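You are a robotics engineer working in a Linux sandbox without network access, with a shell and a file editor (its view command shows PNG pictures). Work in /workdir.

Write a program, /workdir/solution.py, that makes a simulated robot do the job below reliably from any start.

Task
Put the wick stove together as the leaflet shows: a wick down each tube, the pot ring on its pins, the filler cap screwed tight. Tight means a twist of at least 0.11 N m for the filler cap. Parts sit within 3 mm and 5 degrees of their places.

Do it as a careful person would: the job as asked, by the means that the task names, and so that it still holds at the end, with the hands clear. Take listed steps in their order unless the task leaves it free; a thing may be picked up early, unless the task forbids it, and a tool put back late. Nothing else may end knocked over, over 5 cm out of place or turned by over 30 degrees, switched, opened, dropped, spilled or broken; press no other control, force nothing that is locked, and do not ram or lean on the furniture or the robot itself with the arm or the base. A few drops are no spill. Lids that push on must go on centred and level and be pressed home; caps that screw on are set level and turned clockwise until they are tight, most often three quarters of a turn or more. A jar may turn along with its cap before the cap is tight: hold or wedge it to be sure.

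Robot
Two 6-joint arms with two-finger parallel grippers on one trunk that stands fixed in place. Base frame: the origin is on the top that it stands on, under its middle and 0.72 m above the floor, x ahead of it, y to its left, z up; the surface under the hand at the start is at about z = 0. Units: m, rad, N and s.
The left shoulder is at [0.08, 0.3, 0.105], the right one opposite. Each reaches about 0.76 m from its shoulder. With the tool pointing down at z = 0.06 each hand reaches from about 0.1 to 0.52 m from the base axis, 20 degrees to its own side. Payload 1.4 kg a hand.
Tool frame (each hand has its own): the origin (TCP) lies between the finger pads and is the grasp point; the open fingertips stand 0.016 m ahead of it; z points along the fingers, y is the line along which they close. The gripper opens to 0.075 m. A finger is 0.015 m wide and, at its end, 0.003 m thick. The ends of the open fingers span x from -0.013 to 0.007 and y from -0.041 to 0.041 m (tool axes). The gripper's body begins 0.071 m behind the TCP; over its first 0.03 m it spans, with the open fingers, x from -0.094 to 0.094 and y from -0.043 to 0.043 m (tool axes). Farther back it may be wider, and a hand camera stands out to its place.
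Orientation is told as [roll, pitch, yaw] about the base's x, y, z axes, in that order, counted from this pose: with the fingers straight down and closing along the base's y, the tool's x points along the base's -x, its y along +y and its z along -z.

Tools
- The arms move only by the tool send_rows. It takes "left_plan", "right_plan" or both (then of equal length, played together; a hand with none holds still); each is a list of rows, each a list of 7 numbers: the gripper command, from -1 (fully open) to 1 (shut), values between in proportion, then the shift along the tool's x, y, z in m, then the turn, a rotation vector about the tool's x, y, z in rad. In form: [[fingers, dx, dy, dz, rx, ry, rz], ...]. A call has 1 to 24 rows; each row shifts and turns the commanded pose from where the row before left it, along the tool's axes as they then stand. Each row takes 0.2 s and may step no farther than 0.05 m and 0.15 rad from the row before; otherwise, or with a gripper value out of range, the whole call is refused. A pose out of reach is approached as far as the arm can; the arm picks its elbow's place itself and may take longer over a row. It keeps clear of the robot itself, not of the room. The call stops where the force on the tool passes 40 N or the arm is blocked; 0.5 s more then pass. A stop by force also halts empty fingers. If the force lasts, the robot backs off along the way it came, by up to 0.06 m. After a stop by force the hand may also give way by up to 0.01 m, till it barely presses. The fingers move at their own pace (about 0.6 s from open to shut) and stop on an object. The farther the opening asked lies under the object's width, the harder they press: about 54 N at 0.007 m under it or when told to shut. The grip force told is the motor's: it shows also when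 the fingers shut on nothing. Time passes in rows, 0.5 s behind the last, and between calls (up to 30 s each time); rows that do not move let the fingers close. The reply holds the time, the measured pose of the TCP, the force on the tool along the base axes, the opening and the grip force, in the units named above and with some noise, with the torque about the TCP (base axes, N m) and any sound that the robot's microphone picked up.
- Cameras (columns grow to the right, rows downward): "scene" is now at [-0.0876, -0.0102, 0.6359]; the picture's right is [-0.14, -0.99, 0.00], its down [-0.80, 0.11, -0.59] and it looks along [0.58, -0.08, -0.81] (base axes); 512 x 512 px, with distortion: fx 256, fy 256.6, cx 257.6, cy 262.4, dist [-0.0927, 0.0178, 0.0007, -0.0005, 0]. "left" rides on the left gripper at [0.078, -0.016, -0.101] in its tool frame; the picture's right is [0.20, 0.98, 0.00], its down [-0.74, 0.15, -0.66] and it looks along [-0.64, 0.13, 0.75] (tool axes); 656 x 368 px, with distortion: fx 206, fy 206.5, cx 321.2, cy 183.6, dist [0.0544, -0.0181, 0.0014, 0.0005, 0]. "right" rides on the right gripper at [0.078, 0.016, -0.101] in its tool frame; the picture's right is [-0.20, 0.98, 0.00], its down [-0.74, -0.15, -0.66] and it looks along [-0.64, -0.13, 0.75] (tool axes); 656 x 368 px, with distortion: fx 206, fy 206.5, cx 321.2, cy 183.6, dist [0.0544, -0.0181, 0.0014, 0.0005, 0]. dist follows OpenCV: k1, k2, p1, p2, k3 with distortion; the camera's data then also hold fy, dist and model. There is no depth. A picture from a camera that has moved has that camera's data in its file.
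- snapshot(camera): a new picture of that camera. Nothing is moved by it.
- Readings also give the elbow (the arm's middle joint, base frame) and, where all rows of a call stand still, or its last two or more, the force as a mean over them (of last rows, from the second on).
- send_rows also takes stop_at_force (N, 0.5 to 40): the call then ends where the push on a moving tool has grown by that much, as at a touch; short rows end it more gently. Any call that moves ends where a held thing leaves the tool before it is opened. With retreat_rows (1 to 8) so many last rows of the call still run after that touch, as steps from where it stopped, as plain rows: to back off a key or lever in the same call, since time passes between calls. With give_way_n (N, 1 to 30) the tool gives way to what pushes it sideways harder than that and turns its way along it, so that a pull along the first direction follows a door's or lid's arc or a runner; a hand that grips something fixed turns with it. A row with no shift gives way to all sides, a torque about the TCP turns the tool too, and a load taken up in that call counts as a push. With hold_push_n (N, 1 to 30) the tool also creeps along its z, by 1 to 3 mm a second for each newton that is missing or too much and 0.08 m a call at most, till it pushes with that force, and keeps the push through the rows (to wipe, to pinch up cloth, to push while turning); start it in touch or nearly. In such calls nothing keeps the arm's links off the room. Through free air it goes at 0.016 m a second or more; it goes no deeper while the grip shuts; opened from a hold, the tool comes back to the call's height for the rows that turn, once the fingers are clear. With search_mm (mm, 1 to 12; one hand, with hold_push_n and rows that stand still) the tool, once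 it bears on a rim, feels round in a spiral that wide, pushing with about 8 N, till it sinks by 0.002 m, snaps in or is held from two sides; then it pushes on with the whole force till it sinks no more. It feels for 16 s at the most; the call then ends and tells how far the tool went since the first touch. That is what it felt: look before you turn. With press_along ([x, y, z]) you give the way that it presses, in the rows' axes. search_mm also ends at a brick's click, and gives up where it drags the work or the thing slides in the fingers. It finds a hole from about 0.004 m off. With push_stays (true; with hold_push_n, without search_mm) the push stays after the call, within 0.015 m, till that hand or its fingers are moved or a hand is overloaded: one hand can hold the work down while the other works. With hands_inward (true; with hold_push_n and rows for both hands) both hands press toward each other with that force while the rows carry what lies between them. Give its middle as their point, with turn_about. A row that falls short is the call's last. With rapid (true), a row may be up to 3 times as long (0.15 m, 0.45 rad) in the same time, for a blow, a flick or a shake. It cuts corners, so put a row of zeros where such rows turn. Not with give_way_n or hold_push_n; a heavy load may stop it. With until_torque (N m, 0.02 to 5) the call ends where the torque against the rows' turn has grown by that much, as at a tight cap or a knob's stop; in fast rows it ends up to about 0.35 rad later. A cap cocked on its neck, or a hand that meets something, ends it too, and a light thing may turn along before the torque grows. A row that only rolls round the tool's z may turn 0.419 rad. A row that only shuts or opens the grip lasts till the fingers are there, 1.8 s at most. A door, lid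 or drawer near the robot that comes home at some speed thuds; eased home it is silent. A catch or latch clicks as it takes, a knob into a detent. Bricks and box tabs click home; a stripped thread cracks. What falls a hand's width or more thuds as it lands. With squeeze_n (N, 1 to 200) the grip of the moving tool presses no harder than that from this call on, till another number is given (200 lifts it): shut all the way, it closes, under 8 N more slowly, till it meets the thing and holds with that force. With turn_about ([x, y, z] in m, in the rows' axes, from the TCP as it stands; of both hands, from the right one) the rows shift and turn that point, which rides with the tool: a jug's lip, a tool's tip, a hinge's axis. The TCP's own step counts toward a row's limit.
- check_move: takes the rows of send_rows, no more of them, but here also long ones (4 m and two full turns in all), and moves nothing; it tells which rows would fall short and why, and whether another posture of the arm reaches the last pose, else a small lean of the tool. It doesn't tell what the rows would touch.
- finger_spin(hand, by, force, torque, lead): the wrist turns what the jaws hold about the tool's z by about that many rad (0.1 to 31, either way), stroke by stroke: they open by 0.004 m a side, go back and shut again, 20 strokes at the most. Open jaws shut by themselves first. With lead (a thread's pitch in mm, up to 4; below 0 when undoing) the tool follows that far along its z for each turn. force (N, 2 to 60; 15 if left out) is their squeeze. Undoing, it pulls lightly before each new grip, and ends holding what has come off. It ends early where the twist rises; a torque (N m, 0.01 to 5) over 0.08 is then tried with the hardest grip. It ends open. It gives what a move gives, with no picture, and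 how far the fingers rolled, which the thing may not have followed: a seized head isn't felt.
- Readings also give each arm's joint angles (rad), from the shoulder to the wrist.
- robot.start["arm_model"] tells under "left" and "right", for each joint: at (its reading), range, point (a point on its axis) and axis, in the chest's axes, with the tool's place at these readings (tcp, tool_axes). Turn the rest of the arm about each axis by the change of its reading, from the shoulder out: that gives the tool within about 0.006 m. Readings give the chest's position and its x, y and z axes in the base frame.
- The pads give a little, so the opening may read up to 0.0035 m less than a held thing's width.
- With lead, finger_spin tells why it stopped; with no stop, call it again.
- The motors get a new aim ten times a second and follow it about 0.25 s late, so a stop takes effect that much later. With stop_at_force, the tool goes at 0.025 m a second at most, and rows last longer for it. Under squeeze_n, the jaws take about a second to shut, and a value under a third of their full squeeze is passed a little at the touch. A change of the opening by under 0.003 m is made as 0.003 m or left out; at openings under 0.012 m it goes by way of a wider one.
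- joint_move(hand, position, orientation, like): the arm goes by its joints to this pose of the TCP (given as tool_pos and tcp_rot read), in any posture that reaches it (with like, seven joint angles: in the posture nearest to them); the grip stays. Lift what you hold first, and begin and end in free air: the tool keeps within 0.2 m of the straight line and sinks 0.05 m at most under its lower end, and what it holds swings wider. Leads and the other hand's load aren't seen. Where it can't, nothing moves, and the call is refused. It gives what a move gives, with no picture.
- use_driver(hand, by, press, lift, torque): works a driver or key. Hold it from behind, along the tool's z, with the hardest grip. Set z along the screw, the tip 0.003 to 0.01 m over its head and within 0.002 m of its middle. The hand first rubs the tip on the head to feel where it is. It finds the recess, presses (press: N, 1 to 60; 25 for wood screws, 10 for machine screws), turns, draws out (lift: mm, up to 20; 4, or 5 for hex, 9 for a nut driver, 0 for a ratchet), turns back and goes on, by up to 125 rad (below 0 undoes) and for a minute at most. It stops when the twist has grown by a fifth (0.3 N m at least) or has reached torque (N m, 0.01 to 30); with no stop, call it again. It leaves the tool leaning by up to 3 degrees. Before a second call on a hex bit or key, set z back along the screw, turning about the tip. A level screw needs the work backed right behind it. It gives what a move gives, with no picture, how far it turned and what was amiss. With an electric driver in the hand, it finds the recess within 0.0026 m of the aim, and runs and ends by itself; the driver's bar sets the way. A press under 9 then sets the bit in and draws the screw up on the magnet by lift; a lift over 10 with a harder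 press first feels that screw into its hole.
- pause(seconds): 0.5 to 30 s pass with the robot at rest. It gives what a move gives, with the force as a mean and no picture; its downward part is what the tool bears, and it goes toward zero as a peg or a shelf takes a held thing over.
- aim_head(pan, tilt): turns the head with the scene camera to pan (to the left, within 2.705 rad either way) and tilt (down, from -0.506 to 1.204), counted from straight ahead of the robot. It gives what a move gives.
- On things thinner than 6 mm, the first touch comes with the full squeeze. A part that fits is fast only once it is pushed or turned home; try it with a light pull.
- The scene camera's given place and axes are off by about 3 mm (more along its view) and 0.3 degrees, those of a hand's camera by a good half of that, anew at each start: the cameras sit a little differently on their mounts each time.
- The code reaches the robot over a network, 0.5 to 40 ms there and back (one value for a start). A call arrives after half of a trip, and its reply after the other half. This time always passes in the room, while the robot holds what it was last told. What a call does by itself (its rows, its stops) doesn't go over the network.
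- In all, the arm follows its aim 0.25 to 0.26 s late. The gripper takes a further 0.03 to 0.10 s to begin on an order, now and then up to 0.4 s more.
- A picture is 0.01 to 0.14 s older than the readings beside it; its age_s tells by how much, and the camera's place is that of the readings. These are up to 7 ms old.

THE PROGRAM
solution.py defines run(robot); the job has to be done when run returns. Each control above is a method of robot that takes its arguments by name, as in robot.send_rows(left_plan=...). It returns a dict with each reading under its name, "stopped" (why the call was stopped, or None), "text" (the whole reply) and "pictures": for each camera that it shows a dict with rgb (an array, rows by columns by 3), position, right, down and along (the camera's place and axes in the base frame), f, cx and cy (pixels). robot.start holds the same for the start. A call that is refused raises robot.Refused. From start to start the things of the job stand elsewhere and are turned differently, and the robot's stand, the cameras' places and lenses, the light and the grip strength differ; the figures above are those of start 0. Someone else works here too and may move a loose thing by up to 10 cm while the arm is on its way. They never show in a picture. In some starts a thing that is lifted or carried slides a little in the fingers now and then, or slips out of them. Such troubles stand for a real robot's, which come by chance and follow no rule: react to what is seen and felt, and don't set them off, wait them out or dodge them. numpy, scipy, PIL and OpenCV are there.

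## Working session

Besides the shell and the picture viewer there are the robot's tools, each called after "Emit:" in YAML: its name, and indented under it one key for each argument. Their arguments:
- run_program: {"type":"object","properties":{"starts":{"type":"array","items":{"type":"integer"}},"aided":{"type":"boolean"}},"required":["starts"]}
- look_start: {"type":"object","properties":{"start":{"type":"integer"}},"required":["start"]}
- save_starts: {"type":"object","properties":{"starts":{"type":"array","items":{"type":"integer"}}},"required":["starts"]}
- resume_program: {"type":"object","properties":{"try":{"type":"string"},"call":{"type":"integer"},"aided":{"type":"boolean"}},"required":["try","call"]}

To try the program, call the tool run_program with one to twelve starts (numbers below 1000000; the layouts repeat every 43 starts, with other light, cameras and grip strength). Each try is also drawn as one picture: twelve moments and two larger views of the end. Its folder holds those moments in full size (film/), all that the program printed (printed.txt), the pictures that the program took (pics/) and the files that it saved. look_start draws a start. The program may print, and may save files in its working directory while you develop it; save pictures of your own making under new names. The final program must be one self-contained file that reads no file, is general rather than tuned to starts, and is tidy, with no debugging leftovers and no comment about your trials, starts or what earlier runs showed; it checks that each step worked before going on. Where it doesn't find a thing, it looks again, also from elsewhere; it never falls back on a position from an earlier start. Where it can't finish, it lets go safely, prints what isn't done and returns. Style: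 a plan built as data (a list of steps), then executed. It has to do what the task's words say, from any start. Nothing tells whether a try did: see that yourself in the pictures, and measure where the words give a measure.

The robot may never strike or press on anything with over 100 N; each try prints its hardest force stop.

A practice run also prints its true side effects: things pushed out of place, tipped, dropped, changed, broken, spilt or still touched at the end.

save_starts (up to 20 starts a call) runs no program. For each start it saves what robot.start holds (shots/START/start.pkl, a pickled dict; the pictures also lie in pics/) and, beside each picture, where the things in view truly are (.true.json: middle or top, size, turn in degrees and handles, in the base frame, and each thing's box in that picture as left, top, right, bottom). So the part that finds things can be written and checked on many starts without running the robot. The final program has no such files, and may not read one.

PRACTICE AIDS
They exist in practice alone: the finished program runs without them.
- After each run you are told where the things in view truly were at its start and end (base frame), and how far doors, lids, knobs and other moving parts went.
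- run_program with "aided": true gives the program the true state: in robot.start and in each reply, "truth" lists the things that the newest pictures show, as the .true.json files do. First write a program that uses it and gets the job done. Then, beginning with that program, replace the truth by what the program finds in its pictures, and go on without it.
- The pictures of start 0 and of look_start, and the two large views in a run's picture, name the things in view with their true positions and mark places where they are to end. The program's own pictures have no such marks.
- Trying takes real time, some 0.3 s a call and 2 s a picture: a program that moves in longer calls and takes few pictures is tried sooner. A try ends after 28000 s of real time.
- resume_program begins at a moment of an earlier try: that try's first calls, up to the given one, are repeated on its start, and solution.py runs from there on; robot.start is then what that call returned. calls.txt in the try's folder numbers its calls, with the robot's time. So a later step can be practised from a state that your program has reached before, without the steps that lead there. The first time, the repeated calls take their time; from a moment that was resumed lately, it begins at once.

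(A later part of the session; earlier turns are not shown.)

```bash
cd /workdir; cat src/g_hand.py src/h_bench.py
```

```text
# ======================================================================================
# Driving an arm. Poses and joints here are the true ones, as far as the belief knows them.
# ======================================================================================

FOOT_DOUBT = doubt(12, 0.6, 6, 0.3)
OFFSET_DOUBT = np.array([1.0, 0.6, 0.6, 3.0, 3.0, 3.5]) * DEG
PLAY_DOUBT = np.array([0.12, 0.08, 0.1, 0.2, 0.2, 0.2]) * DEG
ROW_SHIFT, ROW_TURN, ROWS_A_CALL, SHUT = 0.035, 0.12, 24, 1.0
MOST_STRAIN = 0.014


class Setback(Exception):
    """Something didn't go as meant; the step looks again and tries anew."""


def eased(count):
    """Shares of a way for its rows, so that it begins and ends slowly."""
    ramp = np.minimum(np.minimum(np.arange(count + 2), np.arange(count + 2)[::-1]) * 0.4 + 0.3, 1)
    return np.cumsum(ramp) / ramp.sum()


class Arm:
    def __init__(self, robot, belief, side):
        self.robot, self.belief, self.side = robot, belief, side
        self.errors = np.zeros(18)
        self.slot = belief.enrol(self, np.r_[FOOT_DOUBT, OFFSET_DOUBT, PLAY_DOUBT])
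        self.read(robot.start)
        self.aim, self.fingers = self.told, -1.0
        self.partner = self.load = self.hold = None
        self.mishaps = []
        self.camera = Body(belief, self, inverse(self.told) @ Picture(robot.start["pictures"][side]).told, doubt(2, 0.25))

    def read(self, reply):
        axes = Rotation.from_euler("xyz", reply[f"{self.side}_tcp_rot"]).as_matrix() @ TOOL_DOWN
        self.told = pose_of(axes, reply[f"{self.side}_tool_pos"])
        self.motors = np.delete(reply[f"{self.side}_joint angles"], 2)
        self.opening = reply[f"{self.side}_gripper_width"]
        self.twist = reply[f"{self.side}_wrist_torque"][2]
        self.correct(0.0)

    def correct(self, change):
        self.errors = self.errors + change
        self.foot = nudged(np.eye(4), self.errors[:6], arm_foot(self.side))
        self.offsets = self.errors[6:12] + self.errors[12:]
        self.joints = self.motors + self.offsets
        self.tool = self.tool_at(self.joints) @ inverse(tool_at(self.side, self.motors)) @ self.told

    def frame(self):
        return self.tool

    def sway(self, at):
        (shoulder, elbow, end, wrist), axes, _ = links(self.side, self.joints)
        pivots = carry(self.foot, [arm_foot(self.side), shoulder, elbow, end, wrist, wrist])
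        by_joints = np.c_[np.cross(axes, at - pivots), axes].T
        slopes = np.zeros((6, len(self.belief.spread)))
        slopes[:, self.slot] = np.c_[lever(at - pivots[0]), by_joints, by_joints]
        return slopes

    def pinch(self):
        return carry(self.tool, self.hold.grip.ahead * UP)

    def tool_at(self, joints):
        return self.foot @ tool_at(self.side, joints)

    def joints_for(self, tool, room=0.02):
        """The joints for a tool pose, or None unless they all keep that much room."""
        joints = joints_for(self.side, inverse(self.foot) @ tool)
        return joints if joints is not None and self.room(joints) > room else None

    def room(self, joints):
        return joint_room(joints - self.offsets)

    def wariness(self, joints):
        """A cost for postures like those in which the step has already gone wrong."""
        return sum(2 * np.exp(-length(joints - mishap) / 0.35) for mishap in self.mishaps)

    def limb_balls(self, joints):
        return [carry_balls(self.foot, balls) for balls in link_balls(self.side, joints)]

    def balls(self, joints=None, opening=None):
        joints, tool = (self.joints, self.tool) if joints is None else (joints, self.tool_at(joints))
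        return np.vstack([carry_balls(tool, hand_balls(self.side, opening or self.opening)), *self.limb_balls(joints)])

    def send(self, aims, **options):
        """Leads the commanded pose through the aims, a row for each."""
        for first in range(0, len(aims), ROWS_A_CALL):
            rows, begin, before, lag = [], self.aim, self.motors, gap(self.told, self.aim)
            for aim in aims[first:first + ROWS_A_CALL]:
                step = inverse(self.aim) @ aim
                rows.append([float(value) for value in (self.fingers, *step[:3, 3], *rot_vector(step[:3, :3]))])
                self.aim = aim
            try:
                reply = self.robot.send_rows(**{f"{self.side}_plan": rows}, **options)
            except self.robot.Refused as refusal:
                self.aim = begin
                raise Setback(f"the {self.side} arm refused: {refusal}")
            self.read(reply)
            self.partner.read(reply)
            self.moved(np.abs(self.motors - before).max())
            if reply["stopped"]:
                self.aim = self.told
                return reply["stopped"]
            if "out of reach" in reply["text"]:
                self.aim = nudged(self.told, lag)
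                raise Setback(f"the {self.side} arm fell short")
        return None

    def moved(self, travel):
        keep = 0.92 * np.exp(-travel / 0.4)
        doubts = np.r_[min(travel, 1) * 0.02 * np.r_[FOOT_DOUBT, OFFSET_DOUBT], np.sqrt(1 - keep ** 2) * PLAY_DOUBT]
        self.belief.loosen(self.slot, np.diag(doubts), np.r_[np.ones(12), np.full(6, keep)])
        self.correct(np.r_[np.zeros(12), (keep - 1) * self.errors[12:]])

    def must(self, stopped):
        if stopped:
            raise Setback(f"the {self.side} arm stopped: {stopped}")

    def follow(self, path):
        """Goes along straight lines in joint space."""
        aims, start = [], joints_for(self.side, self.aim)
        for end in np.array(path) - self.offsets:
            poses = [tool_at(self.side, joints) for joints in np.linspace(start, end, 9)]
            steps = np.array([gap(*pair) for pair in zip(poses, poses[1:])])
            count = 8 * max(np.linalg.norm(steps[:, :3], axis=1).max() / ROW_SHIFT,
                            np.linalg.norm(steps[:, 3:], axis=1).max() / ROW_TURN)
            aims += [tool_at(self.side, start + share * (end - start)) for share in eased(int(np.ceil(count)))]
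            start = end
        self.must(self.send(aims + aims[-1:]))

    def aim_for(self, tool):
        """The command for a tool pose nearby, allowing for how the arm now trails its command."""
        joints = self.joints_for(tool, room=0.0)
        if joints is None:
            raise Setback(f"a pose is out of the {self.side} arm's reach")
        return nudged(self.aim, gap(self.told, tool_at(self.side, joints - self.offsets)))

    def glide(self, tool, pace=0.012):
        step = gap(self.aim, self.aim_for(tool))
        aims = [nudged(self.aim, share * step) for share in eased(int(max(length(step[:3]) / pace, length(step[3:]) / (5 * pace))))]
        self.must(self.send(aims + aims[-1:]))

    def settle(self, tool, within, point=(0, 0, 0)):
        """Takes up what the soft joints leave, till a point of the tool is that near its place."""
        begin, place = self.aim, self.tool[:3, 3]
        for _ in range(4):
            miss = carry(tool, point) - carry(self.tool, point)
            if length(gap(self.tool, tool)[3:]) > 1.2 * DEG:
                self.glide(tool)
            elif length(miss * [1, 1, 0.5]) > within:
                self.glide(shifted(self.tool, 0.8 * miss))
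            if length(gap(begin, self.aim)[:3] - (self.tool[:3, 3] - place)) > MOST_STRAIN:
                self.send([begin] * 3)
                raise Setback(f"something is in the way of the {self.side} hand")

    def orbit(self, centre, angle, row, **options):
        """Turns the hand about the upright line through a point, by about so much in each row."""
        angles = np.linspace(0, angle, 2 + int(abs(angle) / row))[1:]
        aims = [self.aim_for(turned(self.tool, share * UP, centre)) for share in angles]
        return self.send(aims + aims[-1:], **options)

    def grips(self):
        """Whether the shut fingers stand as far apart as what they are to hold."""
        return max(0.0005, self.hold.grip.width - 0.0045) < self.opening < self.hold.grip.width + 0.003

    def open(self, opening):
        self.fingers = 1 - 2 * min(opening / FULL_OPENING, 1)
        self.send([self.aim] * 2)

    def shut(self, squeeze):
        self.fingers = SHUT
        self.send([self.aim] * 4, squeeze_n=squeeze)
# ======================================================================================
# The bench: all that is known of the scene, and the looks that keep it up to date.
# ======================================================================================

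LEAST_EXTENT, SHADE_OF_FINGERS = 12, 0.012
SHIFTED, UNSETTLED, PUSHED = doubt(10, 6, 4), doubt(1.5, 3, 5), doubt(8, 0, 0, 5)
SLID_IN_HAND = np.array([0.003, 0.0003, 0.004, 1.5 * DEG, 8 * DEG, 1.5 * DEG])


class Bench:
    def __init__(self, robot):
        self.robot, self.belief = robot, Belief()
        self.arms = [Arm(robot, self.belief, side) for side in SIDES]
        self.arms[0].partner, self.arms[1].partner = self.arms[::-1]
        self.head = Body(self.belief, None, Picture(robot.start["pictures"]["scene"]).told, doubt(3.5, 0.35))
        self.board, self.stove = Thing(self.belief, "board", BOARD), Thing(self.belief, "stove", STOVE)
        self.parts = [Thing(self.belief, name, kind.shape, kind)
                      for name, kind in KINDS.items() for _ in range(len(TUBE_PLACES) if name == "wick" else 1)]
        self.searching = True

    def things(self, but=()):
        return [thing for thing in (self.stove, self.board, *self.parts) if thing.known and thing not in but]

    def solids(self, but=(), extra=()):
        return Solids([(thing.frame(), thing.shape.solids) for thing in self.things(but)]
                      + [(np.eye(4), ROBOT_STAND[1:]), *extra])

    def screen(self, camera, things):
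        """A test for the points of some things that the arms or other things hide from a camera."""
        eye, solids = camera.frame()[:3, 3], self.solids(things)
        balls = np.vstack([arm.balls() for arm in self.arms])
        balls = balls[np.linalg.norm(balls[:, :3] - eye, axis=1) > balls[:, 3] + 0.015] + [0, 0, 0, 0.0015]
        pinches = [thing.parent.pinch() for thing in things if thing.held()]

        def hides(points):
            shaded = [np.linalg.norm(points - pinch, axis=1) < SHADE_OF_FINGERS for pinch in pinches]
            return np.any([solids.hide(eye, points, 0.0015), balls_hide(balls, eye, points), *shaded], axis=0)
        return hides

    def shoot(self, camera):
        name = "scene" if camera is self.head else camera.parent.side
        return Picture(self.robot.snapshot(camera=name)["pictures"][name])

    def sight_fingers(self, picture, arm):
        """Learns from the open fingers how the hand's camera sits on its mount."""
        slopes = arm.sway(arm.tool[:3, 3]) - arm.camera.sway(arm.tool[:3, 3])
        match = fit(picture, arm.camera.frame(), OPEN_FINGERS, arm.tool, self.belief.spread_of(slopes), None)
        if match and match.score > 0.55:
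            self.belief.learn(slopes, match)

    def sight(self, picture, camera, thing, slack=None):
        """Matches a thing and learns from it: True if it is there, False if not, None if it is out of sight.

        With a slack, the thing may have moved by about that much since it was last seen."""
        view, frame, hides = camera.frame(), thing.frame(), self.screen(camera, [thing])
        slopes = thing.sway(frame[:3, 3]) - camera.sway(frame[:3, 3])
        match = fit(picture, view, thing.shape, frame, self.belief.spread_of(slopes), hides)
        if match is None or match.extent < LEAST_EXTENT:
            return None
        if slack is not None:
            own = slopes[:, thing.slot] @ thing.leeway(slack)
            moved = fit(picture, view, thing.shape, frame, self.belief.spread_of(slopes) + own @ own.T, hides)
            if is_clear(moved) and moved.score > match.score + 0.08 and moved.evidence > match.evidence + 2:
                thing.loosen(slack)
                match = moved
        if not is_fair(match):
            return False
        self.belief.learn(slopes, match)
        return True

    def look(self, camera):
        """Takes a picture and learns from the fingers, the stove and the board in it."""
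        picture = self.shoot(camera)
        if camera is not self.head and camera.parent.opening > FULL_OPENING - 0.0004:
            self.sight_fingers(picture, camera.parent)
        self.stove.loosen(doubt(0.1, 0, 0, 0.05))
        self.sight(picture, camera, self.stove, PUSHED)
        self.sight(picture, camera, self.board)
        return picture

    def sees(self, camera, part):
        if part.held():
            slack = SLID_IN_HAND if part.parent is camera.parent else None
        else:
            slack = UNSETTLED if part.parent is self.stove or part.shape is WICK else SHIFTED
        return self.sight(self.look(camera), camera, part, slack)


class Look:
    """A picture that is kept for a search, with its camera's pose as seen from the board."""

    def __init__(self, bench, camera, picture, sought):
        self.picture, self.board, self.close = picture, bench.board, camera is not bench.head
        self.from_board = inverse(bench.board.frame()) @ camera.frame()
        slopes = bench.board.sway(np.zeros(3)) - camera.sway(np.zeros(3))
        self.spread = slopes @ bench.belief.spread @ slopes.T
        self.hides = bench.screen(camera, sought)
        self.leads = {}

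    @property
    def view(self):
        return self.board.frame() @ self.from_board

    def shows(self, points):
        near = np.linalg.norm(points - self.view[:3, 3], axis=1) < (0.43 if self.close else np.inf)
        return near & ~np.isnan(self.picture.pixels(self.view, points)[:, 0]) & ~self.hides(points)
```

```bash
cd /workdir; cat src/i_planning.py src/j_finding.py
```

```text
# ======================================================================================
# Planning: free ways for the arms, places to look from, and holds on the parts.
# ======================================================================================

TRAVEL_MARGIN, LOADED_MARGIN, LIMB_MARGIN, PARTNER_MARGIN = 0.014, 0.022, 0.008, 0.022
OVER_LOOSE_PARTS, LEAST_REACH = 0.115, 0.05
NO_BALLS = np.zeros((0, 4))


def ball_clearance(balls, others):
    squares = (balls[:, :3] ** 2).sum(axis=1)[:, None] + (others[:, :3] ** 2).sum(axis=1) - 2 * balls[:, :3] @ others[:, :3].T
    return (np.sqrt(np.maximum(squares, 0)) - balls[:, 3:] - others[:, 3]).min(initial=1.0)


class Room:
    """What one arm has to keep clear of. Unless told otherwise, that includes the other arm as it stands."""

    def __init__(self, bench, arm, but=(), balls=None, extra=()):
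        fixed = [(bench.board.frame(), SURROUNDINGS), (np.eye(4), ROBOT_STAND[:1]), *extra]
        self.arm, self.solids = arm, bench.solids([arm.load, *but], fixed)
        self.balls = arm.partner.balls() if balls is None else balls
        self.floor = OVER_LOOSE_PARTS if bench.searching else -1.0

    def clearances(self, joints, opening=None, load=None):
        """From the things, from those that aren't found yet, from the shoulders and upper arm, and from the other arm."""
        arm, tool = self.arm, self.arm.tool_at(joints)
        hand = carry_balls(tool, hand_balls(arm.side, opening or arm.opening))
        if load:
            hand = np.r_[hand, np.insert(carry(tool @ load.pose, load.shape.hull), 3, 0.001, axis=1)]
        upper, fore = arm.limb_balls(joints)
        balls = np.r_[hand, upper[3:], fore]
        margins = balls[:, 3] + LIMB_MARGIN * (np.arange(len(balls)) >= len(hand))
        reach = length((carry(tool, -TCP_FROM_WRIST) - arm_foot(arm.side))[:2])
        return np.array([(self.solids.distance(balls[:, :3]) - margins).min(),
                         (hand[:, 2] - hand[:, 3]).min() - self.floor,
                         min(ball_clearance(hand, np.r_[upper, SHOULDER_BALLS]), reach - LEAST_REACH),
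                         ball_clearance(balls, self.balls) - PARTNER_MARGIN])

    def clearance(self, joints, opening=None, load=None):
        return self.clearances(joints, opening, load).min()


class Route:
    """Ways in joint space that keep a margin. Where an end has less, the margin grows with the distance from it."""

    def __init__(self, room, goal, growth):
        self.room, self.arm, self.goal, self.growth = room, room.arm, goal, growth
        self.ends = [(self.arm.tool_at(joints), room.clearances(joints, load=self.arm.load) - 0.002)
                     for joints in (self.arm.joints, goal)]

    def spare(self, joints):
        tool, margins = self.arm.tool_at(joints), LOADED_MARGIN if self.arm.load else TRAVEL_MARGIN
        for end, clearances in self.ends:
            away = length(end[:3, 3] - tool[:3, 3]) + 0.05 * length(end[:3, :3] - tool[:3, :3])
            margins = np.minimum(margins, clearances + self.growth * max(away - 0.05, 0))
        return (self.room.clearances(joints, load=self.arm.load) - margins).min()

    def is_free(self, start, end):
        speed = np.abs(end - start) @ [0.55, 0.55, 0.5, 0.3, 0.25, 0.2] + 1e-9
        share = 0.0
        while True:
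            spare = self.spare(start + min(share, 1) * (end - start))
            if spare < 0 or share >= 1:
                return spare >= 0
            share += (spare + 0.009) / speed

    def corners(self):
        """Two random trees grow till they meet, and the way through them is cut short. None if they don't meet."""
        start, goal = self.arm.joints, self.goal
        if self.is_free(start, goal):
            return [goal]
        trees = [[[start]], [[goal]]]
        for turn in range(900):
            grown, met = trees[turn % 2], trees[1 - turn % 2]
            aim = start + RANDOM.random() * (goal - start) + RANDOM.normal(size=6) * RANDOM.uniform(0.1, 0.7)
            branch = min(grown, key=lambda way: length(way[-1] - aim))
            tip = branch[-1] + (aim - branch[-1]) * min(1, RANDOM.uniform(0.15, 0.8) / length(aim - branch[-1]))
            if self.arm.room(tip) < 0.03 or not self.is_free(tip, branch[-1]):
                continue
            grown.append(branch + [tip])
            other = min(met, key=lambda way: length(way[-1] - tip))
            if self.is_free(tip, other[-1]):
                way = grown[-1] + other[::-1]
                return self.cut_short(way[::-1] if turn % 2 else way)
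        return None

    def cut_short(self, way):
        for _ in range(2):
            way = [joints for pair in zip(way, way[1:]) for joints in np.linspace(*pair, 3, endpoint=False)] + way[-1:]
            short, at = way[:1], 0
            while at < len(way) - 1:
                at = next((to for to in range(len(way) - 1, at + 1, -1) if self.is_free(way[at], way[to])), at + 1)
                short.append(way[at])
            way = short[::-1]
        return way[1:]


def lift_out(room):
    """Takes a hand that is in a tight place, or low among things not yet found, straight up as far as that helps."""
    arm, way = room.arm, []
    for height in np.arange(0, 0.15, 0.015):
        joints = arm.joints_for(shifted(arm.tool, height * UP), 0.0)
        if joints is None or (way and way[-1][0] < min(way[0][0], 0) - 0.006):
            break
        things, unfound, _, partner = np.minimum(room.clearances(joints, load=arm.load), 0.004)
        way.append((min(things, partner), unfound, -height))
    height = -max(way, default=(0, 0, 0))[2]
    if height:
        arm.glide(shifted(arm.tool, height * UP), 0.02)


def travel(bench, arm, joints, may_clear_way=True):
    """Takes an arm to a posture. If there is no way, the other arm is parked first."""
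    if joints is None:
        raise Setback(f"the {arm.side} arm has no place to go to")
    if length(joints - arm.joints) < 0.005:
        return
    room = Room(bench, arm)
    lift_out(room)
    for growth in (0.25, 0.05) if room.clearance(joints, load=arm.load) > -0.003 else ():
        corners = Route(room, joints, growth).corners()
        if corners:
            return arm.follow(corners)
    if not may_clear_way or arm.partner.load:
        raise Setback(f"the {arm.side} arm has no free way")
    park(bench, arm.partner, arm.balls(joints), False)
    travel(bench, arm, joints, False)


def park(bench, arm, coming=NO_BALLS, may_clear_way=True):
    """Takes an arm to rest ahead of its shoulder, or farther off if the other arm needs that room."""
    room = Room(bench, arm, balls=np.r_[arm.partner.balls(), coming])
    rests = [arm.joints_for(pose_of(tool_axes(yaw, lean), arm_foot(arm.side) + 0.29 * heading(yaw) + height * UP))
             for height, lean in ((0.115, 0.45), (0.25, 1.0)) for yaw in SIDES[arm.side] * np.array([0, 0.4, 0.8, 1.2])]
    travel(bench, arm, max(rests, key=lambda joints: -1 if joints is None else min(room.clearance(joints), 0.04)), may_clear_way)


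def bearing_from(arm, point):
    dx, dy, _ = point - arm_foot(arm.side)
    return np.arctan2(dy, dx)


def in_view(camera, points):
    """Which points lie well within a hand camera's picture."""
    x, y, z = carry(inverse(camera), points).T
    return (np.abs(x) < 1.25 * z) & (np.abs(y) < 0.8 * z)


def viewpoint(bench, room, points, near, unlike=(), but=(), stay=False):
    """A cost, and joints from which an arm's camera sees the points, not along the directions in unlike."""
    arm, solids, centre = room.arm, bench.solids(but), points.mean(axis=0)
    posts = Solids([(bench.stove.frame(), [tube(0, 0.014, 0.05, 0.195, at=place) for place in POST_PLACES])])
    points = points[:: max(1, len(points) // 24)]

    def cost_of(joints):
        if joints is None or room.clearance(joints) < 0.025:
            return np.inf
        tool = arm.tool_at(joints)
        camera = tool @ arm.camera.pose
        eye, ray = camera[:3, 3], unit(centre - camera[:3, 3])
        screens = np.r_[carry_balls(tool, hand_balls(arm.side, arm.opening)[:-6]), room.balls + [0, 0, 0, LIMB_MARGIN]]
        seen = in_view(camera, points) & ~balls_hide(screens, eye, points) & ~solids.hide(eye, points, 0.005)
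        behind = eye + 2.5 * (points - eye)
        busy = balls_hide(room.balls, eye, behind) | (posts.entry(eye, behind) < 1)
        alike = max([0.3] + [unit(ray * [1, 1, 0]) @ unit(other * [1, 1, 0]) for other in unlike])
        return (4 * (1 - seen.mean()) + busy.mean() + max(length(centre - eye) / near, 1) + 2 * alike + abs(ray[2] + 0.65)
                + 0.15 * length(joints - arm.joints))

    choices = [(cost_of(arm.joints) - 0.4, arm.joints)] if stay else []
    for _ in range(4000):
        axes = tool_axes(bearing_from(arm, centre) + RANDOM.uniform(-1.4, 1.4), RANDOM.uniform(-0.2, 1.3), RANDOM.uniform(-1.9, 1.9))
        ray = axes @ arm.camera.pose[:3, :3] @ unit([RANDOM.uniform(-0.8, 0.8), RANDOM.uniform(-0.55, -0.1), 1])
        eye = centre - near * RANDOM.uniform(1, 1.9) * ray
        joints = arm.joints_for(pose_of(axes, eye - axes @ arm.camera.pose[:3, 3]), 0.06)
        cost = cost_of(joints)
        if cost < np.inf:
            choices.append((cost, joints))
        if len(choices) == 80:
            break
    return min(choices, key=lambda choice: choice[0], default=(np.inf, None))


Hold = namedtuple("Hold", "pose grip cost")
Stance = namedtuple("Stance", "cost tool")
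NO_STANCE = Stance(np.inf, None)
NATURAL_LEAN = 22 * DEG


def holds_on(arm, part):
    """The tool poses, in the part's frame, at which the open hand can take it."""
    for grip in part.kind.grips:
        balls = hand_balls(arm.side, grip.opening)
        for lean in grip.leans:
            axes = tool_axes(0, lean)
            pose = pose_of(rot_z(grip.spin)) @ pose_of(axes, grip.point - grip.ahead * axes[:, 2])
            if (part.shape.body.distance(carry(pose, balls[:, :3])) - balls[:, 3]).min() > 0.002:
                yield Hold(pose, grip, grip.cost + 0.5 * abs(wrapped(lean - NATURAL_LEAN)))


def way_out(tool):
    """Upward, as nearly as the flats of the fingers allow."""
    return unit(UP - tool[:3, 1] * tool[2, 1])


def above(tool, height):
    return shifted(tool, height * way_out(tool))


def best_stance(room, frame, shape, hold, rise, lifted=0.0):
    """The best tool pose for a hold on a part at a frame, among those that the part's symmetry allows.

    The hand's camera should see the part on the way down, when it is still lifted that much."""
    best, arm = NO_STANCE, room.arm
    sights = carry(shifted(frame, lifted * UP), shape.hull[::1 + len(shape.hull) // 24])
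    heights = np.linspace(0, rise, 2 + int(rise / 0.035))
    for spin in np.linspace(0, 2 * np.pi, shape.folds or 30, endpoint=False):
        tool = frame @ pose_of(rot_z(spin)) @ hold.pose
        if abs(tool[2, 1]) > 0.75:
            continue
        ways = [arm.joints_for(above(tool, height), 0.05) for height in (0, rise)]
        if any(joints is None for joints in ways):
            continue
        cost = (0.06 / min(min(map(arm.room, ways)), 0.35) + 0.1 * abs(ways[0][5]) + 0.3 * abs(ways[0][4] - np.pi / 2)
                + 3 * max(length((tool[:3, 3] - arm_foot(arm.side))[:2]) - 0.42, 0) + arm.wariness(ways[0]))
        if cost < best.cost:
            cost += 1.5 * room.solids.hide(carry(above(tool, 0.7 * rise), arm.camera.pose[:3, 3]), sights, 0.003).mean()
        for height in heights:
            joints = arm.joints_for(above(tool, height)) if cost < best.cost else None
            clearance = -1 if joints is None else room.clearance(joints, hold.grip.opening)
            cost += 0.012 / len(heights) / min(clearance, 0.025) if clearance > 0.0005 else np.inf
        if cost < best.cost:
            best = Stance(cost, tool)
    return best
# ======================================================================================
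# Finding things: a shape is tried all over a picture, and its best places in other pictures.
# ======================================================================================

Candidate = namedtuple("Candidate", "evidence witnesses pose")
CELL, MOST_LOOKS = 0.06, 22
STOVE_AREA, AREA_ROUND_BOARD = ((0.15, 0.57), (-0.3, 0.3)), ((-0.3, 0.36), (-0.5, 0.46))


def grid(xs, ys, step):
    """Points at z = 0, about a step apart, that fill a rectangle."""
    xs, ys = (low + spaced(high - low, step)[0] for low, high in (xs, ys))
    return np.array([(x, y, 0.0) for x in xs for y in ys])


def surface(bench, places):
    """The tops of the table, the board and the stove at places in the board's frame."""
    places, sky = carry(bench.board.frame(), places) - UP, bench.board.middle() + 100 * UP
    shares = bench.solids(bench.parts).entry(sky, places)
    return sky + shares[shares < 1, None] * (places[shares < 1] - sky)


def resting(shape, axes, place):
    """The pose in which a shape has its middle over a place and its lowest point on it."""
    return pose_of(axes, place - axes @ shape.middle * [1, 1, 0] - (shape.hull @ axes[2]).min() * UP)


def guesses(look, shape, rests, cells):
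    """Poses, best first, in which a shape resting on one of the cells would have the picture's edges."""
    found, view = [], look.view
    shifts = grid((-CELL / 2, CELL / 2), (-CELL / 2, CELL / 2), 0.004)
    for cell in cells[look.shows(cells + 0.025 * UP)]:
        for axes in rests:
            pose = resting(shape, axes, cell)
            trace = look.picture.trace(view, shape, pose)
            if trace.weights.sum() > 5:
                few = thinned(trace, 60)
                moves = (shifts @ few.slopes[..., :3].reshape(-1, 3).T).reshape(len(shifts), -1, 2)
                scores = look.picture.agreement(few, moves, 2.5) * np.sqrt(trace.weights.sum())
                found.append((scores.max(), shifted(pose, shifts[scores.argmax()])))
    return [pose for _, pose in sorted(found, key=lambda guess: -guess[0])[:8]]


def matches_near(look, shape, poses, doubts):
    """The good fits of a shape that begin at the poses, best first."""
    matches = []
    for pose in poses:
        for share in (1, 0.4):
            leeway = lever(-pose[:3, :3] @ shape.middle) * doubts * share
            match = fit(look.picture, look.view, shape, pose, leeway @ leeway.T, look.hides)
            pose = match.pose if match else pose
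        if is_fair(match):
            matches.append(match)
    return sorted(matches, key=lambda match: -match.evidence)


def cross_check(looks, shape, pose, doubts):
    """Refines a pose in one look after another, and sums up how well they bear it out."""
    leeway = lever(-pose[:3, :3] @ shape.middle) * doubts
    spread, evidence, witnesses = leeway @ leeway.T, 0.0, 0
    for look in looks:
        noise = lever(pose[:3, 3]) @ look.spread @ lever(pose[:3, 3]).T + 4 * SIGHTING_NOISE
        match = fit(look.picture, look.view, shape, pose, spread + noise, look.hides)
        if match is None:
            continue
        evidence += match.evidence
        if is_fair(match):
            pose = nudged(pose, spread @ match.pull)
            spread = spread - spread @ np.linalg.solve(np.eye(6) + match.firmness @ (spread + noise), match.firmness) @ spread
            witnesses += look.close and is_clear(match)
    return Candidate(evidence, witnesses, pose)


def best_candidate(bench, part, looks, cells, seats):
    """Where the looks best show a part: in one of its seats, where it last was, or resting on something."""
    shape, solids, leads = part.shape, bench.solids([part]), []
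    found = [cross_check(looks[::-1], shape, pose, doubt(2, 3)) for pose in [part.frame()] * part.known + seats]
    borne_out = [candidate for candidate in found[part.known:] if candidate.witnesses >= (1 if len(looks) < 3 else 2)]
    if borne_out:
        return max(borne_out, key=lambda candidate: candidate.evidence)
    for look in looks:
        if part not in look.leads:
            look.leads[part] = matches_near(look, shape, guesses(look, shape, part.kind.rests, cells), doubt(5, 8, 6))[:3]
        leads += [(match, look) for match in look.leads[part]]
    for match, first in sorted(leads, key=lambda lead: -lead[0].evidence)[:9]:
        others = sorted(looks, key=lambda look: (look is not first, length(look.view[:3, 3] - match.pose[:3, 3])))
        candidate = cross_check(others, shape, match.pose, doubt(6, 7))
        if abs(solids.distance(carry(candidate.pose, shape.hull)).min()) < 0.006:
            found.append(candidate._replace(evidence=0.9 * candidate.evidence))
    return max(found, key=lambda candidate: candidate.evidence, default=Candidate(0, 0, None))


def right_way_round(bench, part, pose, looks):
    """A pose or its end-for-end twin, whichever the looks and what was known before speak for.

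    A plain tube looks alike from both ends. Lying, its foot is taken to point back to where it stood."""
    middle, last = carry(pose, part.shape.middle), part.known * part.frame()[:3, 2]
    ways = pose, turned(pose, np.pi * pose[:3, 0], middle)
    if len(part.shape.solids) > 1:
        return max(ways, key=lambda way: cross_check(looks, part.shape, way, doubt(1.5, 2)).evidence + 0.5 * way[:3, 2] @ last)
    last = last if part.known else unit((middle - bench.board.middle()) / BOARD_HALF[[0, 1, 0]] ** 2)
    return max(ways, key=lambda way: way[:3, 2] @ (UP + 0.5 * last))


def look_at(bench, points, sought, unlike=(), arms=None, near=0.2):
    """Has the hand that can do it best look at the points. Gives the look and its direction."""
    arm, (_, joints) = min(((arm, viewpoint(bench, Room(bench, arm), points, near, unlike, sought)) for arm in arms or bench.arms),
                           key=lambda choice: choice[1][0])
    travel(bench, arm, joints)
    look = Look(bench, arm.camera, bench.look(arm.camera), sought)
    return look, unit(points.mean(axis=0) - look.view[:3, 3])


def least_seen(cells, looks, aims, places):
    """The cells round the one that most needs a look, the more so near the places; None if none does."""
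    need = 0.3 ** sum(look.shows(cells + 0.02 * UP) for look in looks if look.close) * np.ones(len(cells))
    for place, _ in aims:
        need *= np.where(np.linalg.norm(cells - place, axis=1) < 0.11, 0.3, 1)
    need *= (need > 0.1) * (0.2 + sum(np.exp(-np.linalg.norm(cells - place, axis=1) / 0.1) for place in places))
    together = np.linalg.norm(cells[:, None] - cells, axis=2) < 0.11
    chosen = together[(together @ need).argmax()] & (need > 0)
    return cells[chosen] + 0.02 * UP if chosen.any() else None


def search(bench, parts, looks, seats):
    cells, aims = surface(bench, grid(*AREA_ROUND_BOARD, CELL)), []
    for _ in range(MOST_LOOKS):
        points = None
        for part in list(parts):
            best = best_candidate(bench, part, looks, cells, seats)
            hull = None if best.pose is None else carry(best.pose, part.shape.hull)
            if best.witnesses >= 2 and best.evidence > 8:
                part.put(bench.board, right_way_round(bench, part, best.pose, looks), doubt(1.5, 2))
                part.known = True
                parts.remove(part)
            elif points is None and (best.evidence > 4 or best.witnesses or (part.known and not looks)):
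                points = hull if sum(length(place - hull.mean(axis=0)) < 0.04 for place, _ in aims) < 3 else None
        if not parts:
            return
        if points is None and all(look.close for look in looks):
            looks.append(Look(bench, bench.head, bench.look(bench.head), parts))
            continue
        if points is None:
            points = least_seen(cells, looks, aims, [part.middle() for part in parts if part.known])
        if points is None:
            return
        centre = points.mean(axis=0)
        look, ray = look_at(bench, points, parts, [ray for place, ray in aims if length(place - centre) < 0.06])
        looks.append(look)
        aims.append((centre, ray))


def find(bench, parts, looks=(), seats=()):
    """Looks about, with the hands kept high, till each part has shown clearly in two of their pictures."""
    missing, bench.searching = list(parts), True
    try:
        search(bench, missing, list(looks), list(seats))
    finally:
        bench.searching = False
    for part in missing:
        part.known = False


def find_stove(bench):
    """Finds the stove in a picture of the scene, and at first also the board that it stands on."""
    stove, board = bench.stove, bench.board
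    look = Look(bench, bench.head, bench.shoot(bench.head), [stove, *bench.parts])
    poses = guesses(look, STOVE, tipped(0, 18), grid(*STOVE_AREA, CELL) + BOARD_TOP * UP)
    matches = matches_near(look, STOVE, poses, doubt(5, 0, 1, 8))
    if not matches or not is_clear(matches[0]):
        raise Setback("the stove isn't to be seen")
    pose = pose_of(rot_z(yaw_of(matches[0].pose)), [*matches[0].pose[:2, 3], BOARD_TOP])
    stove.put(None, pose, doubt(8, 0.02, 0.3, 3))
    if not board.known:
        board.put(None, pose @ pose_of(None, -STOVE_ON_BOARD), doubt(10, 0.02, 0.3, 3))
    stove.known = board.known = True
    for thing in (stove, board):
        bench.sight(look.picture, bench.head, thing)


def hole_of(bench, wick):
    return bench.board.frame() @ pose_of(None, WICK_HOLES[bench.parts.index(wick)])


def survey(bench):
    """Finds everything. On the way each hand sees the stove from several sides, which shows how its readings are off."""
    if not bench.stove.known:
        for arm in bench.arms:
            arm.glide(turned(shifted(arm.tool, 0.06 * UP), [0, -0.25, 0]), pace=0.025)
        find_stove(bench)
    points = carry(bench.stove.frame(), np.r_[TUBE_PLACES + 1.02 * PLATE_TOP * UP, 0.9 * POST_PLACES + PIN_SHOULDER * UP])
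    looks = []
    for arm in bench.arms:
        rays = []
        for near in (0.3, 0.26, 0.23, 0.21):
            look, ray = look_at(bench, points, [], rays, [arm], near)
            looks.append(look)
            rays.append(ray)
        park(bench, arm)
    for wick in bench.parts[:len(WICK_HOLES)]:
        wick.put(bench.board, hole_of(bench, wick), doubt(0.6, 1, 0.3, 0))
        wick.known = True
    looks = looks[2:4] + looks[6:] + [Look(bench, bench.head, bench.look(bench.head), [])]
    find(bench, [part for part in bench.parts if not part.known], looks)
```

```bash
cd /workdir; cat src/k_skills.py
```

```text
# ======================================================================================
# Choosing how a part is moved: straight to its seat, or by way of a free place on the board.
# ======================================================================================

Move = namedtuple("Move", "cost arm hold taking setting")
NO_MOVE = Move(np.inf, None, None, None, None)
SWEEP_STEP, SHORTEST_STROKE, LONGEST_STROKE = 6 * DEG, 23 * DEG, 91 * DEG


def seat_of(bench, step, height=0.0):
    return bench.stove.frame() @ pose_of(None, step.seat + height * UP)


def rise_over(shape, frame, tool):
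    return max(0.048, carry(frame, shape.hull)[:, 2].max() - tool[2, 3] + 0.04)


def can_turn_at(room, tool, hold, heights=(0,)):
    return all(joints is not None and room.clearance(joints, hold.grip.opening) > 0.005
               for joints in (room.arm.joints_for(above(tool, height), 0.1) for height in heights))


def widest_sweep(room, frame, hold):
    """The tool pose at which the longest free clockwise stroke about a frame's axis begins, and its angle."""
    best, run = (None, 0.0), 0
    tools = [frame @ pose_of(rot_z(spin)) @ hold.pose for spin in np.arange(0, 2 * np.pi, SWEEP_STEP)]
    free = [can_turn_at(room, tool, hold, (0, -0.004, 0.05)) for tool in tools]
    for tool, is_free in zip(tools * 2, free * 2):
        run = run + 1 if is_free else 0
        if best[1] < (run - 1) * SWEEP_STEP <= LONGEST_STROKE:
            best = tool, (run - 1) * SWEEP_STEP
    return best


def setting_stance(room, bench, part, step, hold):
    seat = seat_of(bench, step, step.release)
    if not step.twist:
        return best_stance(room, seat, part.shape, hold, step.rise - step.release, step.entry)
    tool, sweep = widest_sweep(room, seat, hold)
    if sweep < SHORTEST_STROKE:
        return NO_STANCE
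    return Stance(LONGEST_STROKE / sweep + room.arm.wariness(room.arm.joints_for(tool)), tool)


def taking_stance(room, frame, shape, hold):
    return best_stance(room, frame, shape, hold, rise_over(shape, frame, frame @ hold.pose))


def seatings(bench, part, step):
    """The arms and holds, best first, with which a part can be put on its seat."""
    moves = []
    for arm in bench.arms:
        room = Room(bench, arm, [part], NO_BALLS)
        for hold in holds_on(arm, part):
            setting = setting_stance(room, bench, part, step, hold)
            if setting.cost < np.inf:
                moves.append(Move(hold.cost + setting.cost, arm, hold, None, setting.tool))
    return sorted(moves, key=lambda move: move.cost)


def best_move(bench, part, frame, moves):
    """The best of the seatings that can also take the part at a frame."""
    best, rooms = NO_MOVE, {arm: Room(bench, arm, [part], NO_BALLS) for arm in bench.arms}
    for move in moves:
        if move.cost + 0.6 < best.cost:
            taking = taking_stance(rooms[move.arm], frame, part.shape, move.hold)
            if move.cost + taking.cost < best.cost:
                best = move._replace(cost=move.cost + taking.cost, taking=taking.tool)
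    return best


def places_aside(bench, part):
    """Costs and frames in which a part may be let go on a free place of the board: standing, lying, or all but lying."""
    others = bench.solids([part, bench.board], [(bench.board.frame(), BOARD.solids[1:-1])])
    spots = carry(bench.board.frame(), grid(*[(part.shape.size - half, half - part.shape.size) for half in BOARD_HALF], 0.035))
    spots = spots[others.distance(spots + 0.01 * UP) > part.shape.size + 0.015]
    ways = [(0.0, axes, 30) for axes in part.kind.rests if axes[2, 2] > 0.999][:1]
    if any(abs(axes[2, 2]) < 0.001 for axes in part.kind.rests):
        ways += [(cost, axes, count) for cost, tilt, count in ((0.5, 90, 8), (2.5, 80, 3), (2.5, 100, 3)) for axes in tipped(tilt, 12)]
    return [(cost, resting(part.shape, axes, spot)) for cost, axes, count in ways for spot in RANDOM.permutation(spots)[:count]]


def best_detour(bench, part, takings, moves):
    """The move, by one of the takings, to a free place from which the part is best brought on to its seat."""
    best, rooms = NO_MOVE, {arm: Room(bench, arm, [part], NO_BALLS) for arm in bench.arms}
    for cost, frame in places_aside(bench, part):
        stances = [(move, best_stance(rooms[move.arm], shifted(frame, 0.001 * UP), part.shape, move.hold, 0.05))
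                   for move in takings if cost + move.cost + 2 < best.cost]
        move, stance = min(stances, key=lambda pair: pair[0].cost + pair[1].cost, default=(NO_MOVE, NO_STANCE))
        cost += move.cost + stance.cost
        if cost + 1.5 < best.cost:
            cost += min(best_move(bench, part, frame, moves).cost, 20)
            if cost < best.cost:
                best = move._replace(cost=cost, setting=stance.tool)
    return best


def takings_of(bench, part):
    """The best few ways in which either hand can take a part where it is."""
    moves = []
    for arm in bench.arms:
        room = Room(bench, arm, [part], NO_BALLS)
        for hold in holds_on(arm, part):
            taking = taking_stance(room, part.frame(), part.shape, hold)
            if taking.cost < np.inf:
                moves.append(Move(hold.grip.cost + taking.cost, arm, hold, taking.tool, None))
    return sorted(moves, key=lambda move: move.cost)[:20]


# ======================================================================================
# Skills: taking a part, seating it, screwing it on.
# ======================================================================================

GUIDING_DEPTH, MOST_BLUR, MOST_TURNING, HARDEST_GRIP = 0.018, 0.0016, 8 * np.pi, 200


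def post_watch(bench, part, step, move, unlike=()):
    """Takes the other hand clear of a move, to where it sees the part come down on its seat from across the first one's view."""
    arm, seat, hull = move.arm, seat_of(bench, step), part.shape.hull
    tools = [above(move.setting, height) for height in np.linspace(0, step.rise - step.release, 3)]
    tools += [above(move.taking, height) for height in (0, 0.05) if move.taking is not None]
    balls = np.vstack([arm.balls()] + [arm.balls(joints) for joints in map(arm.joints_for, tools) if joints is not None])
    column = tube(0, np.linalg.norm(hull[:, :2], axis=1).max() + 0.005, 0, step.rise + hull[:, 2].max())
    points = carry(shifted(seat, (step.entry + 0.008) * UP), hull[hull[:, 2] < 0.02])
    own_view = points.mean(axis=0) - (move.setting @ arm.camera.pose)[:3, 3]
    _, joints = viewpoint(bench, Room(bench, arm.partner, (), balls, [(seat, [column])]), points, 0.16 + part.shape.size / 2,
                          [own_view, -own_view, *unlike], [part], stay=not unlike)
    travel(bench, arm.partner, joints)


def grip(bench, arm, part, grasp, squeeze):
    """Shuts the fingers on a part, with the tool at a pose in the part's frame."""
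    arm.settle(part.frame() @ grasp, 0.001)
    arm.shut(squeeze)
    if not arm.grips():
        let_go(bench, arm)
        raise Setback(f"the fingers missed the {part.name}")


def centre_between_pads(bench, arm, part, grasp):
    """Learns that the gripped faces of a part lie flat between the fingers."""
    pinch = arm.hold.grip.ahead * UP
    held = part.pose @ grasp
    slopes = np.zeros((6, len(bench.belief.spread)))
    slopes[:, part.slot] = lever(pinch - part.pose[:3, 3])
    step = np.r_[pinch - carry(held, pinch), -rot_vector(held[:3, :3])]
    bench.belief.insist(slopes, step, np.array([1, 0.0002, 1, 1 * DEG, 1, 1 * DEG]))


def reach_for(bench, arm, part, hold, tool):
    """Brings the open fingers down round a part, looking on the way. Gives the tool pose in the part's frame."""
    rise, grasp = rise_over(part.shape, part.frame(), tool), inverse(part.frame()) @ tool
    arm.hold = hold
    arm.open(hold.grip.opening)
    travel(bench, arm, arm.joints_for(above(tool, rise)))
    for height in (0.6 * rise, 0.0):
        if bench.sees(arm.camera, part) is False or length(gap(tool, part.frame() @ grasp)[:3]) > 0.008:
            raise Setback(f"the {part.name} isn't where it was")
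        arm.glide(above(part.frame() @ grasp, height))
    return grasp


def take(bench, part, move):
    arm, rise = move.arm, rise_over(part.shape, part.frame(), move.taking)
    grasp = reach_for(bench, arm, part, move.hold, move.taking)
    grip(bench, arm, part, grasp, part.kind.squeeze)
    arm.load = part
    part.ride(arm)
    part.loosen(doubt(1, 1))
    centre_between_pads(bench, arm, part, grasp)
    arm.glide(above(arm.tool, rise))
    part.loosen(0.15 * SLID_IN_HAND)
    bench.sees(arm.camera, part)


def release(bench, arm):
    if arm.load:
        arm.load.ride(bench.stove)
    arm.load = None
    arm.open(arm.hold.grip.opening)


def let_go(bench, arm):
    release(bench, arm)
    arm.glide(above(arm.tool, 0.045))


def tool_for(part, frame, like):
    """The tool pose that puts a held part at a frame, spun about its axis to be most like a given one."""
    axes = frame[:3, :3].T @ like[:3, :3] @ part.pose[:3, :3]
    spin = np.arctan2(axes[1, 0] - axes[0, 1], axes[0, 0] + axes[1, 1])
    if part.shape.folds:
        spin -= wrapped(spin, 2 * np.pi / part.shape.folds)
    return frame @ pose_of(rot_z(spin)) @ inverse(part.pose)


def hold_now(arm):
    return arm.hold._replace(pose=inverse(arm.load.pose))


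def lay_down(bench, arm, setting):
    """Puts what a hand holds on the board, with the tool at about a pose."""
    part = arm.load
    frame = setting @ inverse(arm.hold.pose)
    park(bench, arm.partner)
    travel(bench, arm, arm.joints_for(above(tool_for(part, frame, setting), 0.05)))
    for height in (0.012, -0.002):
        bench.sees(arm.camera, part)
        arm.glide(above(tool_for(part, frame, setting), height), 0.006)
    let_go(bench, arm)
    part.put(bench.board, part.frame(), doubt(3, 4))


def put_aside(bench, arm, moves=()):
    arm.hold = hold_now(arm)
    move = best_detour(bench, arm.load, [Move(0, arm, arm.hold, None, None)], moves)
    if move.arm is None:
        raise Setback(f"there is no place to put the {arm.load.name} down")
    lay_down(bench, arm, move.setting)


def off_seat(bench, part, step):
    """How far the part is from its seat: sideways, upward, and in tilt."""
    pose = inverse(seat_of(bench, step)) @ part.frame()
    return length(pose[:2, 3]), pose[2, 3], tilt_of(pose)


def blur_of(bench, part):
    """How uncertain it is where over the stove a part's origin lies."""
    origin = part.frame()[:3, 3]
    return np.sqrt(np.linalg.eigvalsh(bench.belief.spread_of(part.sway(origin) - bench.stove.sway(origin))[:2, :2])[-1])


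def watch(bench, part, step, move):
    """Looks at a held part with both hands. The free one goes on to other places till the part's pose is certain."""
    arm, rays = move.arm, []
    part.loosen(doubt(0.1, 0.2))
    seen = arm.grips() and any([bench.sees(hand.camera, part) for hand in (arm, arm.partner)])
    while arm.grips() and len(rays) < 3 and not (seen and blur_of(bench, part) < MOST_BLUR):
        rays.append(part.middle() - arm.partner.camera.frame()[:3, 3])
        post_watch(bench, part, step, move, rays)
        seen = any([seen] + [bench.sees(hand.camera, part) for hand in (arm.partner, arm)])
    if not seen:
        raise Setback(f"the {part.name} isn't to be seen in the hand")


def set_down(bench, part, step, move):
    """Lowers a held part into its seat, lining it up by both hands' cameras."""
    arm, move = move.arm, move._replace(taking=None)

    def tool_at_height(height):
        return tool_for(part, seat_of(bench, step, height), move.setting)

    def line_up():
        for _ in range(4):
            watch(bench, part, step, move)
            if off_seat(bench, part, step)[0] < 0.001:
                return
            arm.settle(tool_at_height(step.entry + 0.004), 0.0006, part.pose[:3, 3])

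    def goes_in():
        for height in ([step.entry - 0.012] if step.entry > GUIDING_DEPTH else []) + [step.release]:
            arm.glide(tool_at_height(height or -0.002), 0.005)
            if 0.001 < off_seat(bench, part, step)[1] - height < 0.007:
                arm.glide(tool_at_height(height or -0.002), 0.005)
            if off_seat(bench, part, step)[1] > height + 0.003:
                return off_seat(bench, part, step)[1] < step.entry - GUIDING_DEPTH
        return True

    travel(bench, arm, arm.joints_for(tool_at_height(step.rise)))
    post_watch(bench, part, step, move)
    part.loosen(0.1 * SLID_IN_HAND)
    heights = [height for height in (step.entry + 0.06, step.entry + 0.025) if height < step.rise - 0.015]
    for height in heights + [step.entry + 0.009, step.entry + 0.004]:
        watch(bench, part, step, move)
        arm.glide(tool_at_height(height), 0.008)
    for _ in range(3):
        line_up()
        free = arm.aim
        if goes_in():
            return
        arm.send([shifted(free, 0.003 * UP)] * 3)
        part.loosen(SLID_IN_HAND)
    raise Setback(f"the {part.name} doesn't go into its seat")


def tighten(arm, neck, room_to_turn, unloaded, twist):
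    """Turns on in small steps. Tells if the hand has felt so much more than the twist that friction can't explain it."""
    felt = [0.0]
    while len(felt) * 2.5 * DEG < room_to_turn and felt[-1] < 3 * twist:
        arm.must(arm.orbit(neck, -2.5 * DEG, 1.3 * DEG))
        felt.append(arm.twist - unloaded)
    print(f"twist on the cap: {max(felt):.2f} N m")
    return felt[-1] >= 3 * twist


def stroke(bench, arm, step, sweep):
    """Turns the gripped cap clockwise with a light push. Tells how far it went, and whether a twist ended it."""
    begin = arm.tool
    arm.glide(shifted(arm.tool, -0.003 * UP))
    stopped = arm.orbit(seat_of(bench, step)[:3, 3], -sweep, 4.5 * DEG, until_torque=1.4 * step.twist)
    return -gap(begin, arm.tool)[5], bool(stopped)


def free_sweep(bench, arm, cap, step):
    """How far the hand can turn clockwise about the neck from where it is."""
    room, neck, sweep = Room(bench, arm, [cap]), seat_of(bench, step)[:3, 3], SHORTEST_STROKE
    while sweep + SWEEP_STEP < LONGEST_STROKE and can_turn_at(room, turned(arm.tool, -(sweep + SWEEP_STEP) * UP, neck), arm.hold):
        sweep += SWEEP_STEP
    return sweep


def start_thread(bench, arm, cap, step):
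    sweep = free_sweep(bench, arm, cap, step)
    done, stopped = stroke(bench, arm, step, sweep)
    if stopped and done < sweep / 2:
        arm.orbit(seat_of(bench, step)[:3, 3], done + 0.1, 4.5 * DEG)
        raise Setback("the cap is cocked on its thread")


def sight_on_thread(bench, arm, cap, step):
    height = np.clip(off_seat(bench, cap, step)[1], 0, step.release)
    cap.put(bench.stove, seat_of(bench, step, height), doubt(0.5, 1, 1, 0))
    if bench.sees(arm.camera, cap) is False:
        raise Setback("the cap isn't on its neck")


def screw_tight(bench, cap, step):
    """Turns a cap that stands on its thread clockwise, stroke by stroke, till it is tight.

    A stop late in a stroke might be the hand meeting something, so only an early one counts."""
    move = min(seatings(bench, cap, step), key=lambda move: move.cost, default=NO_MOVE)
    if move.arm is None:
        raise Setback("no hand can turn the cap")
    arm, grasp = move.arm, inverse(seat_of(bench, step, step.release)) @ move.setting
    park(bench, arm.partner)
    sight_on_thread(bench, arm, cap, step)
    reach_for(bench, arm, cap, move.hold, cap.frame() @ grasp)
    sweep = free_sweep(bench, arm, cap, step)
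    for _ in range(int(MOST_TURNING / sweep)):
        unloaded, neck = arm.twist, seat_of(bench, step)[:3, 3]
        grip(bench, arm, cap, grasp, HARDEST_GRIP)
        begin = arm.tool
        done, stopped = stroke(bench, arm, step, sweep)
        if stopped and done < sweep / 2 and tighten(arm, neck, sweep - done, unloaded, step.twist):
            return let_go(bench, arm)
        release(bench, arm)
        arm.must(arm.orbit(neck, -gap(begin, arm.tool)[5], 6 * DEG))
        sight_on_thread(bench, arm, cap, step)
    raise Setback("the cap doesn't get tight")
```

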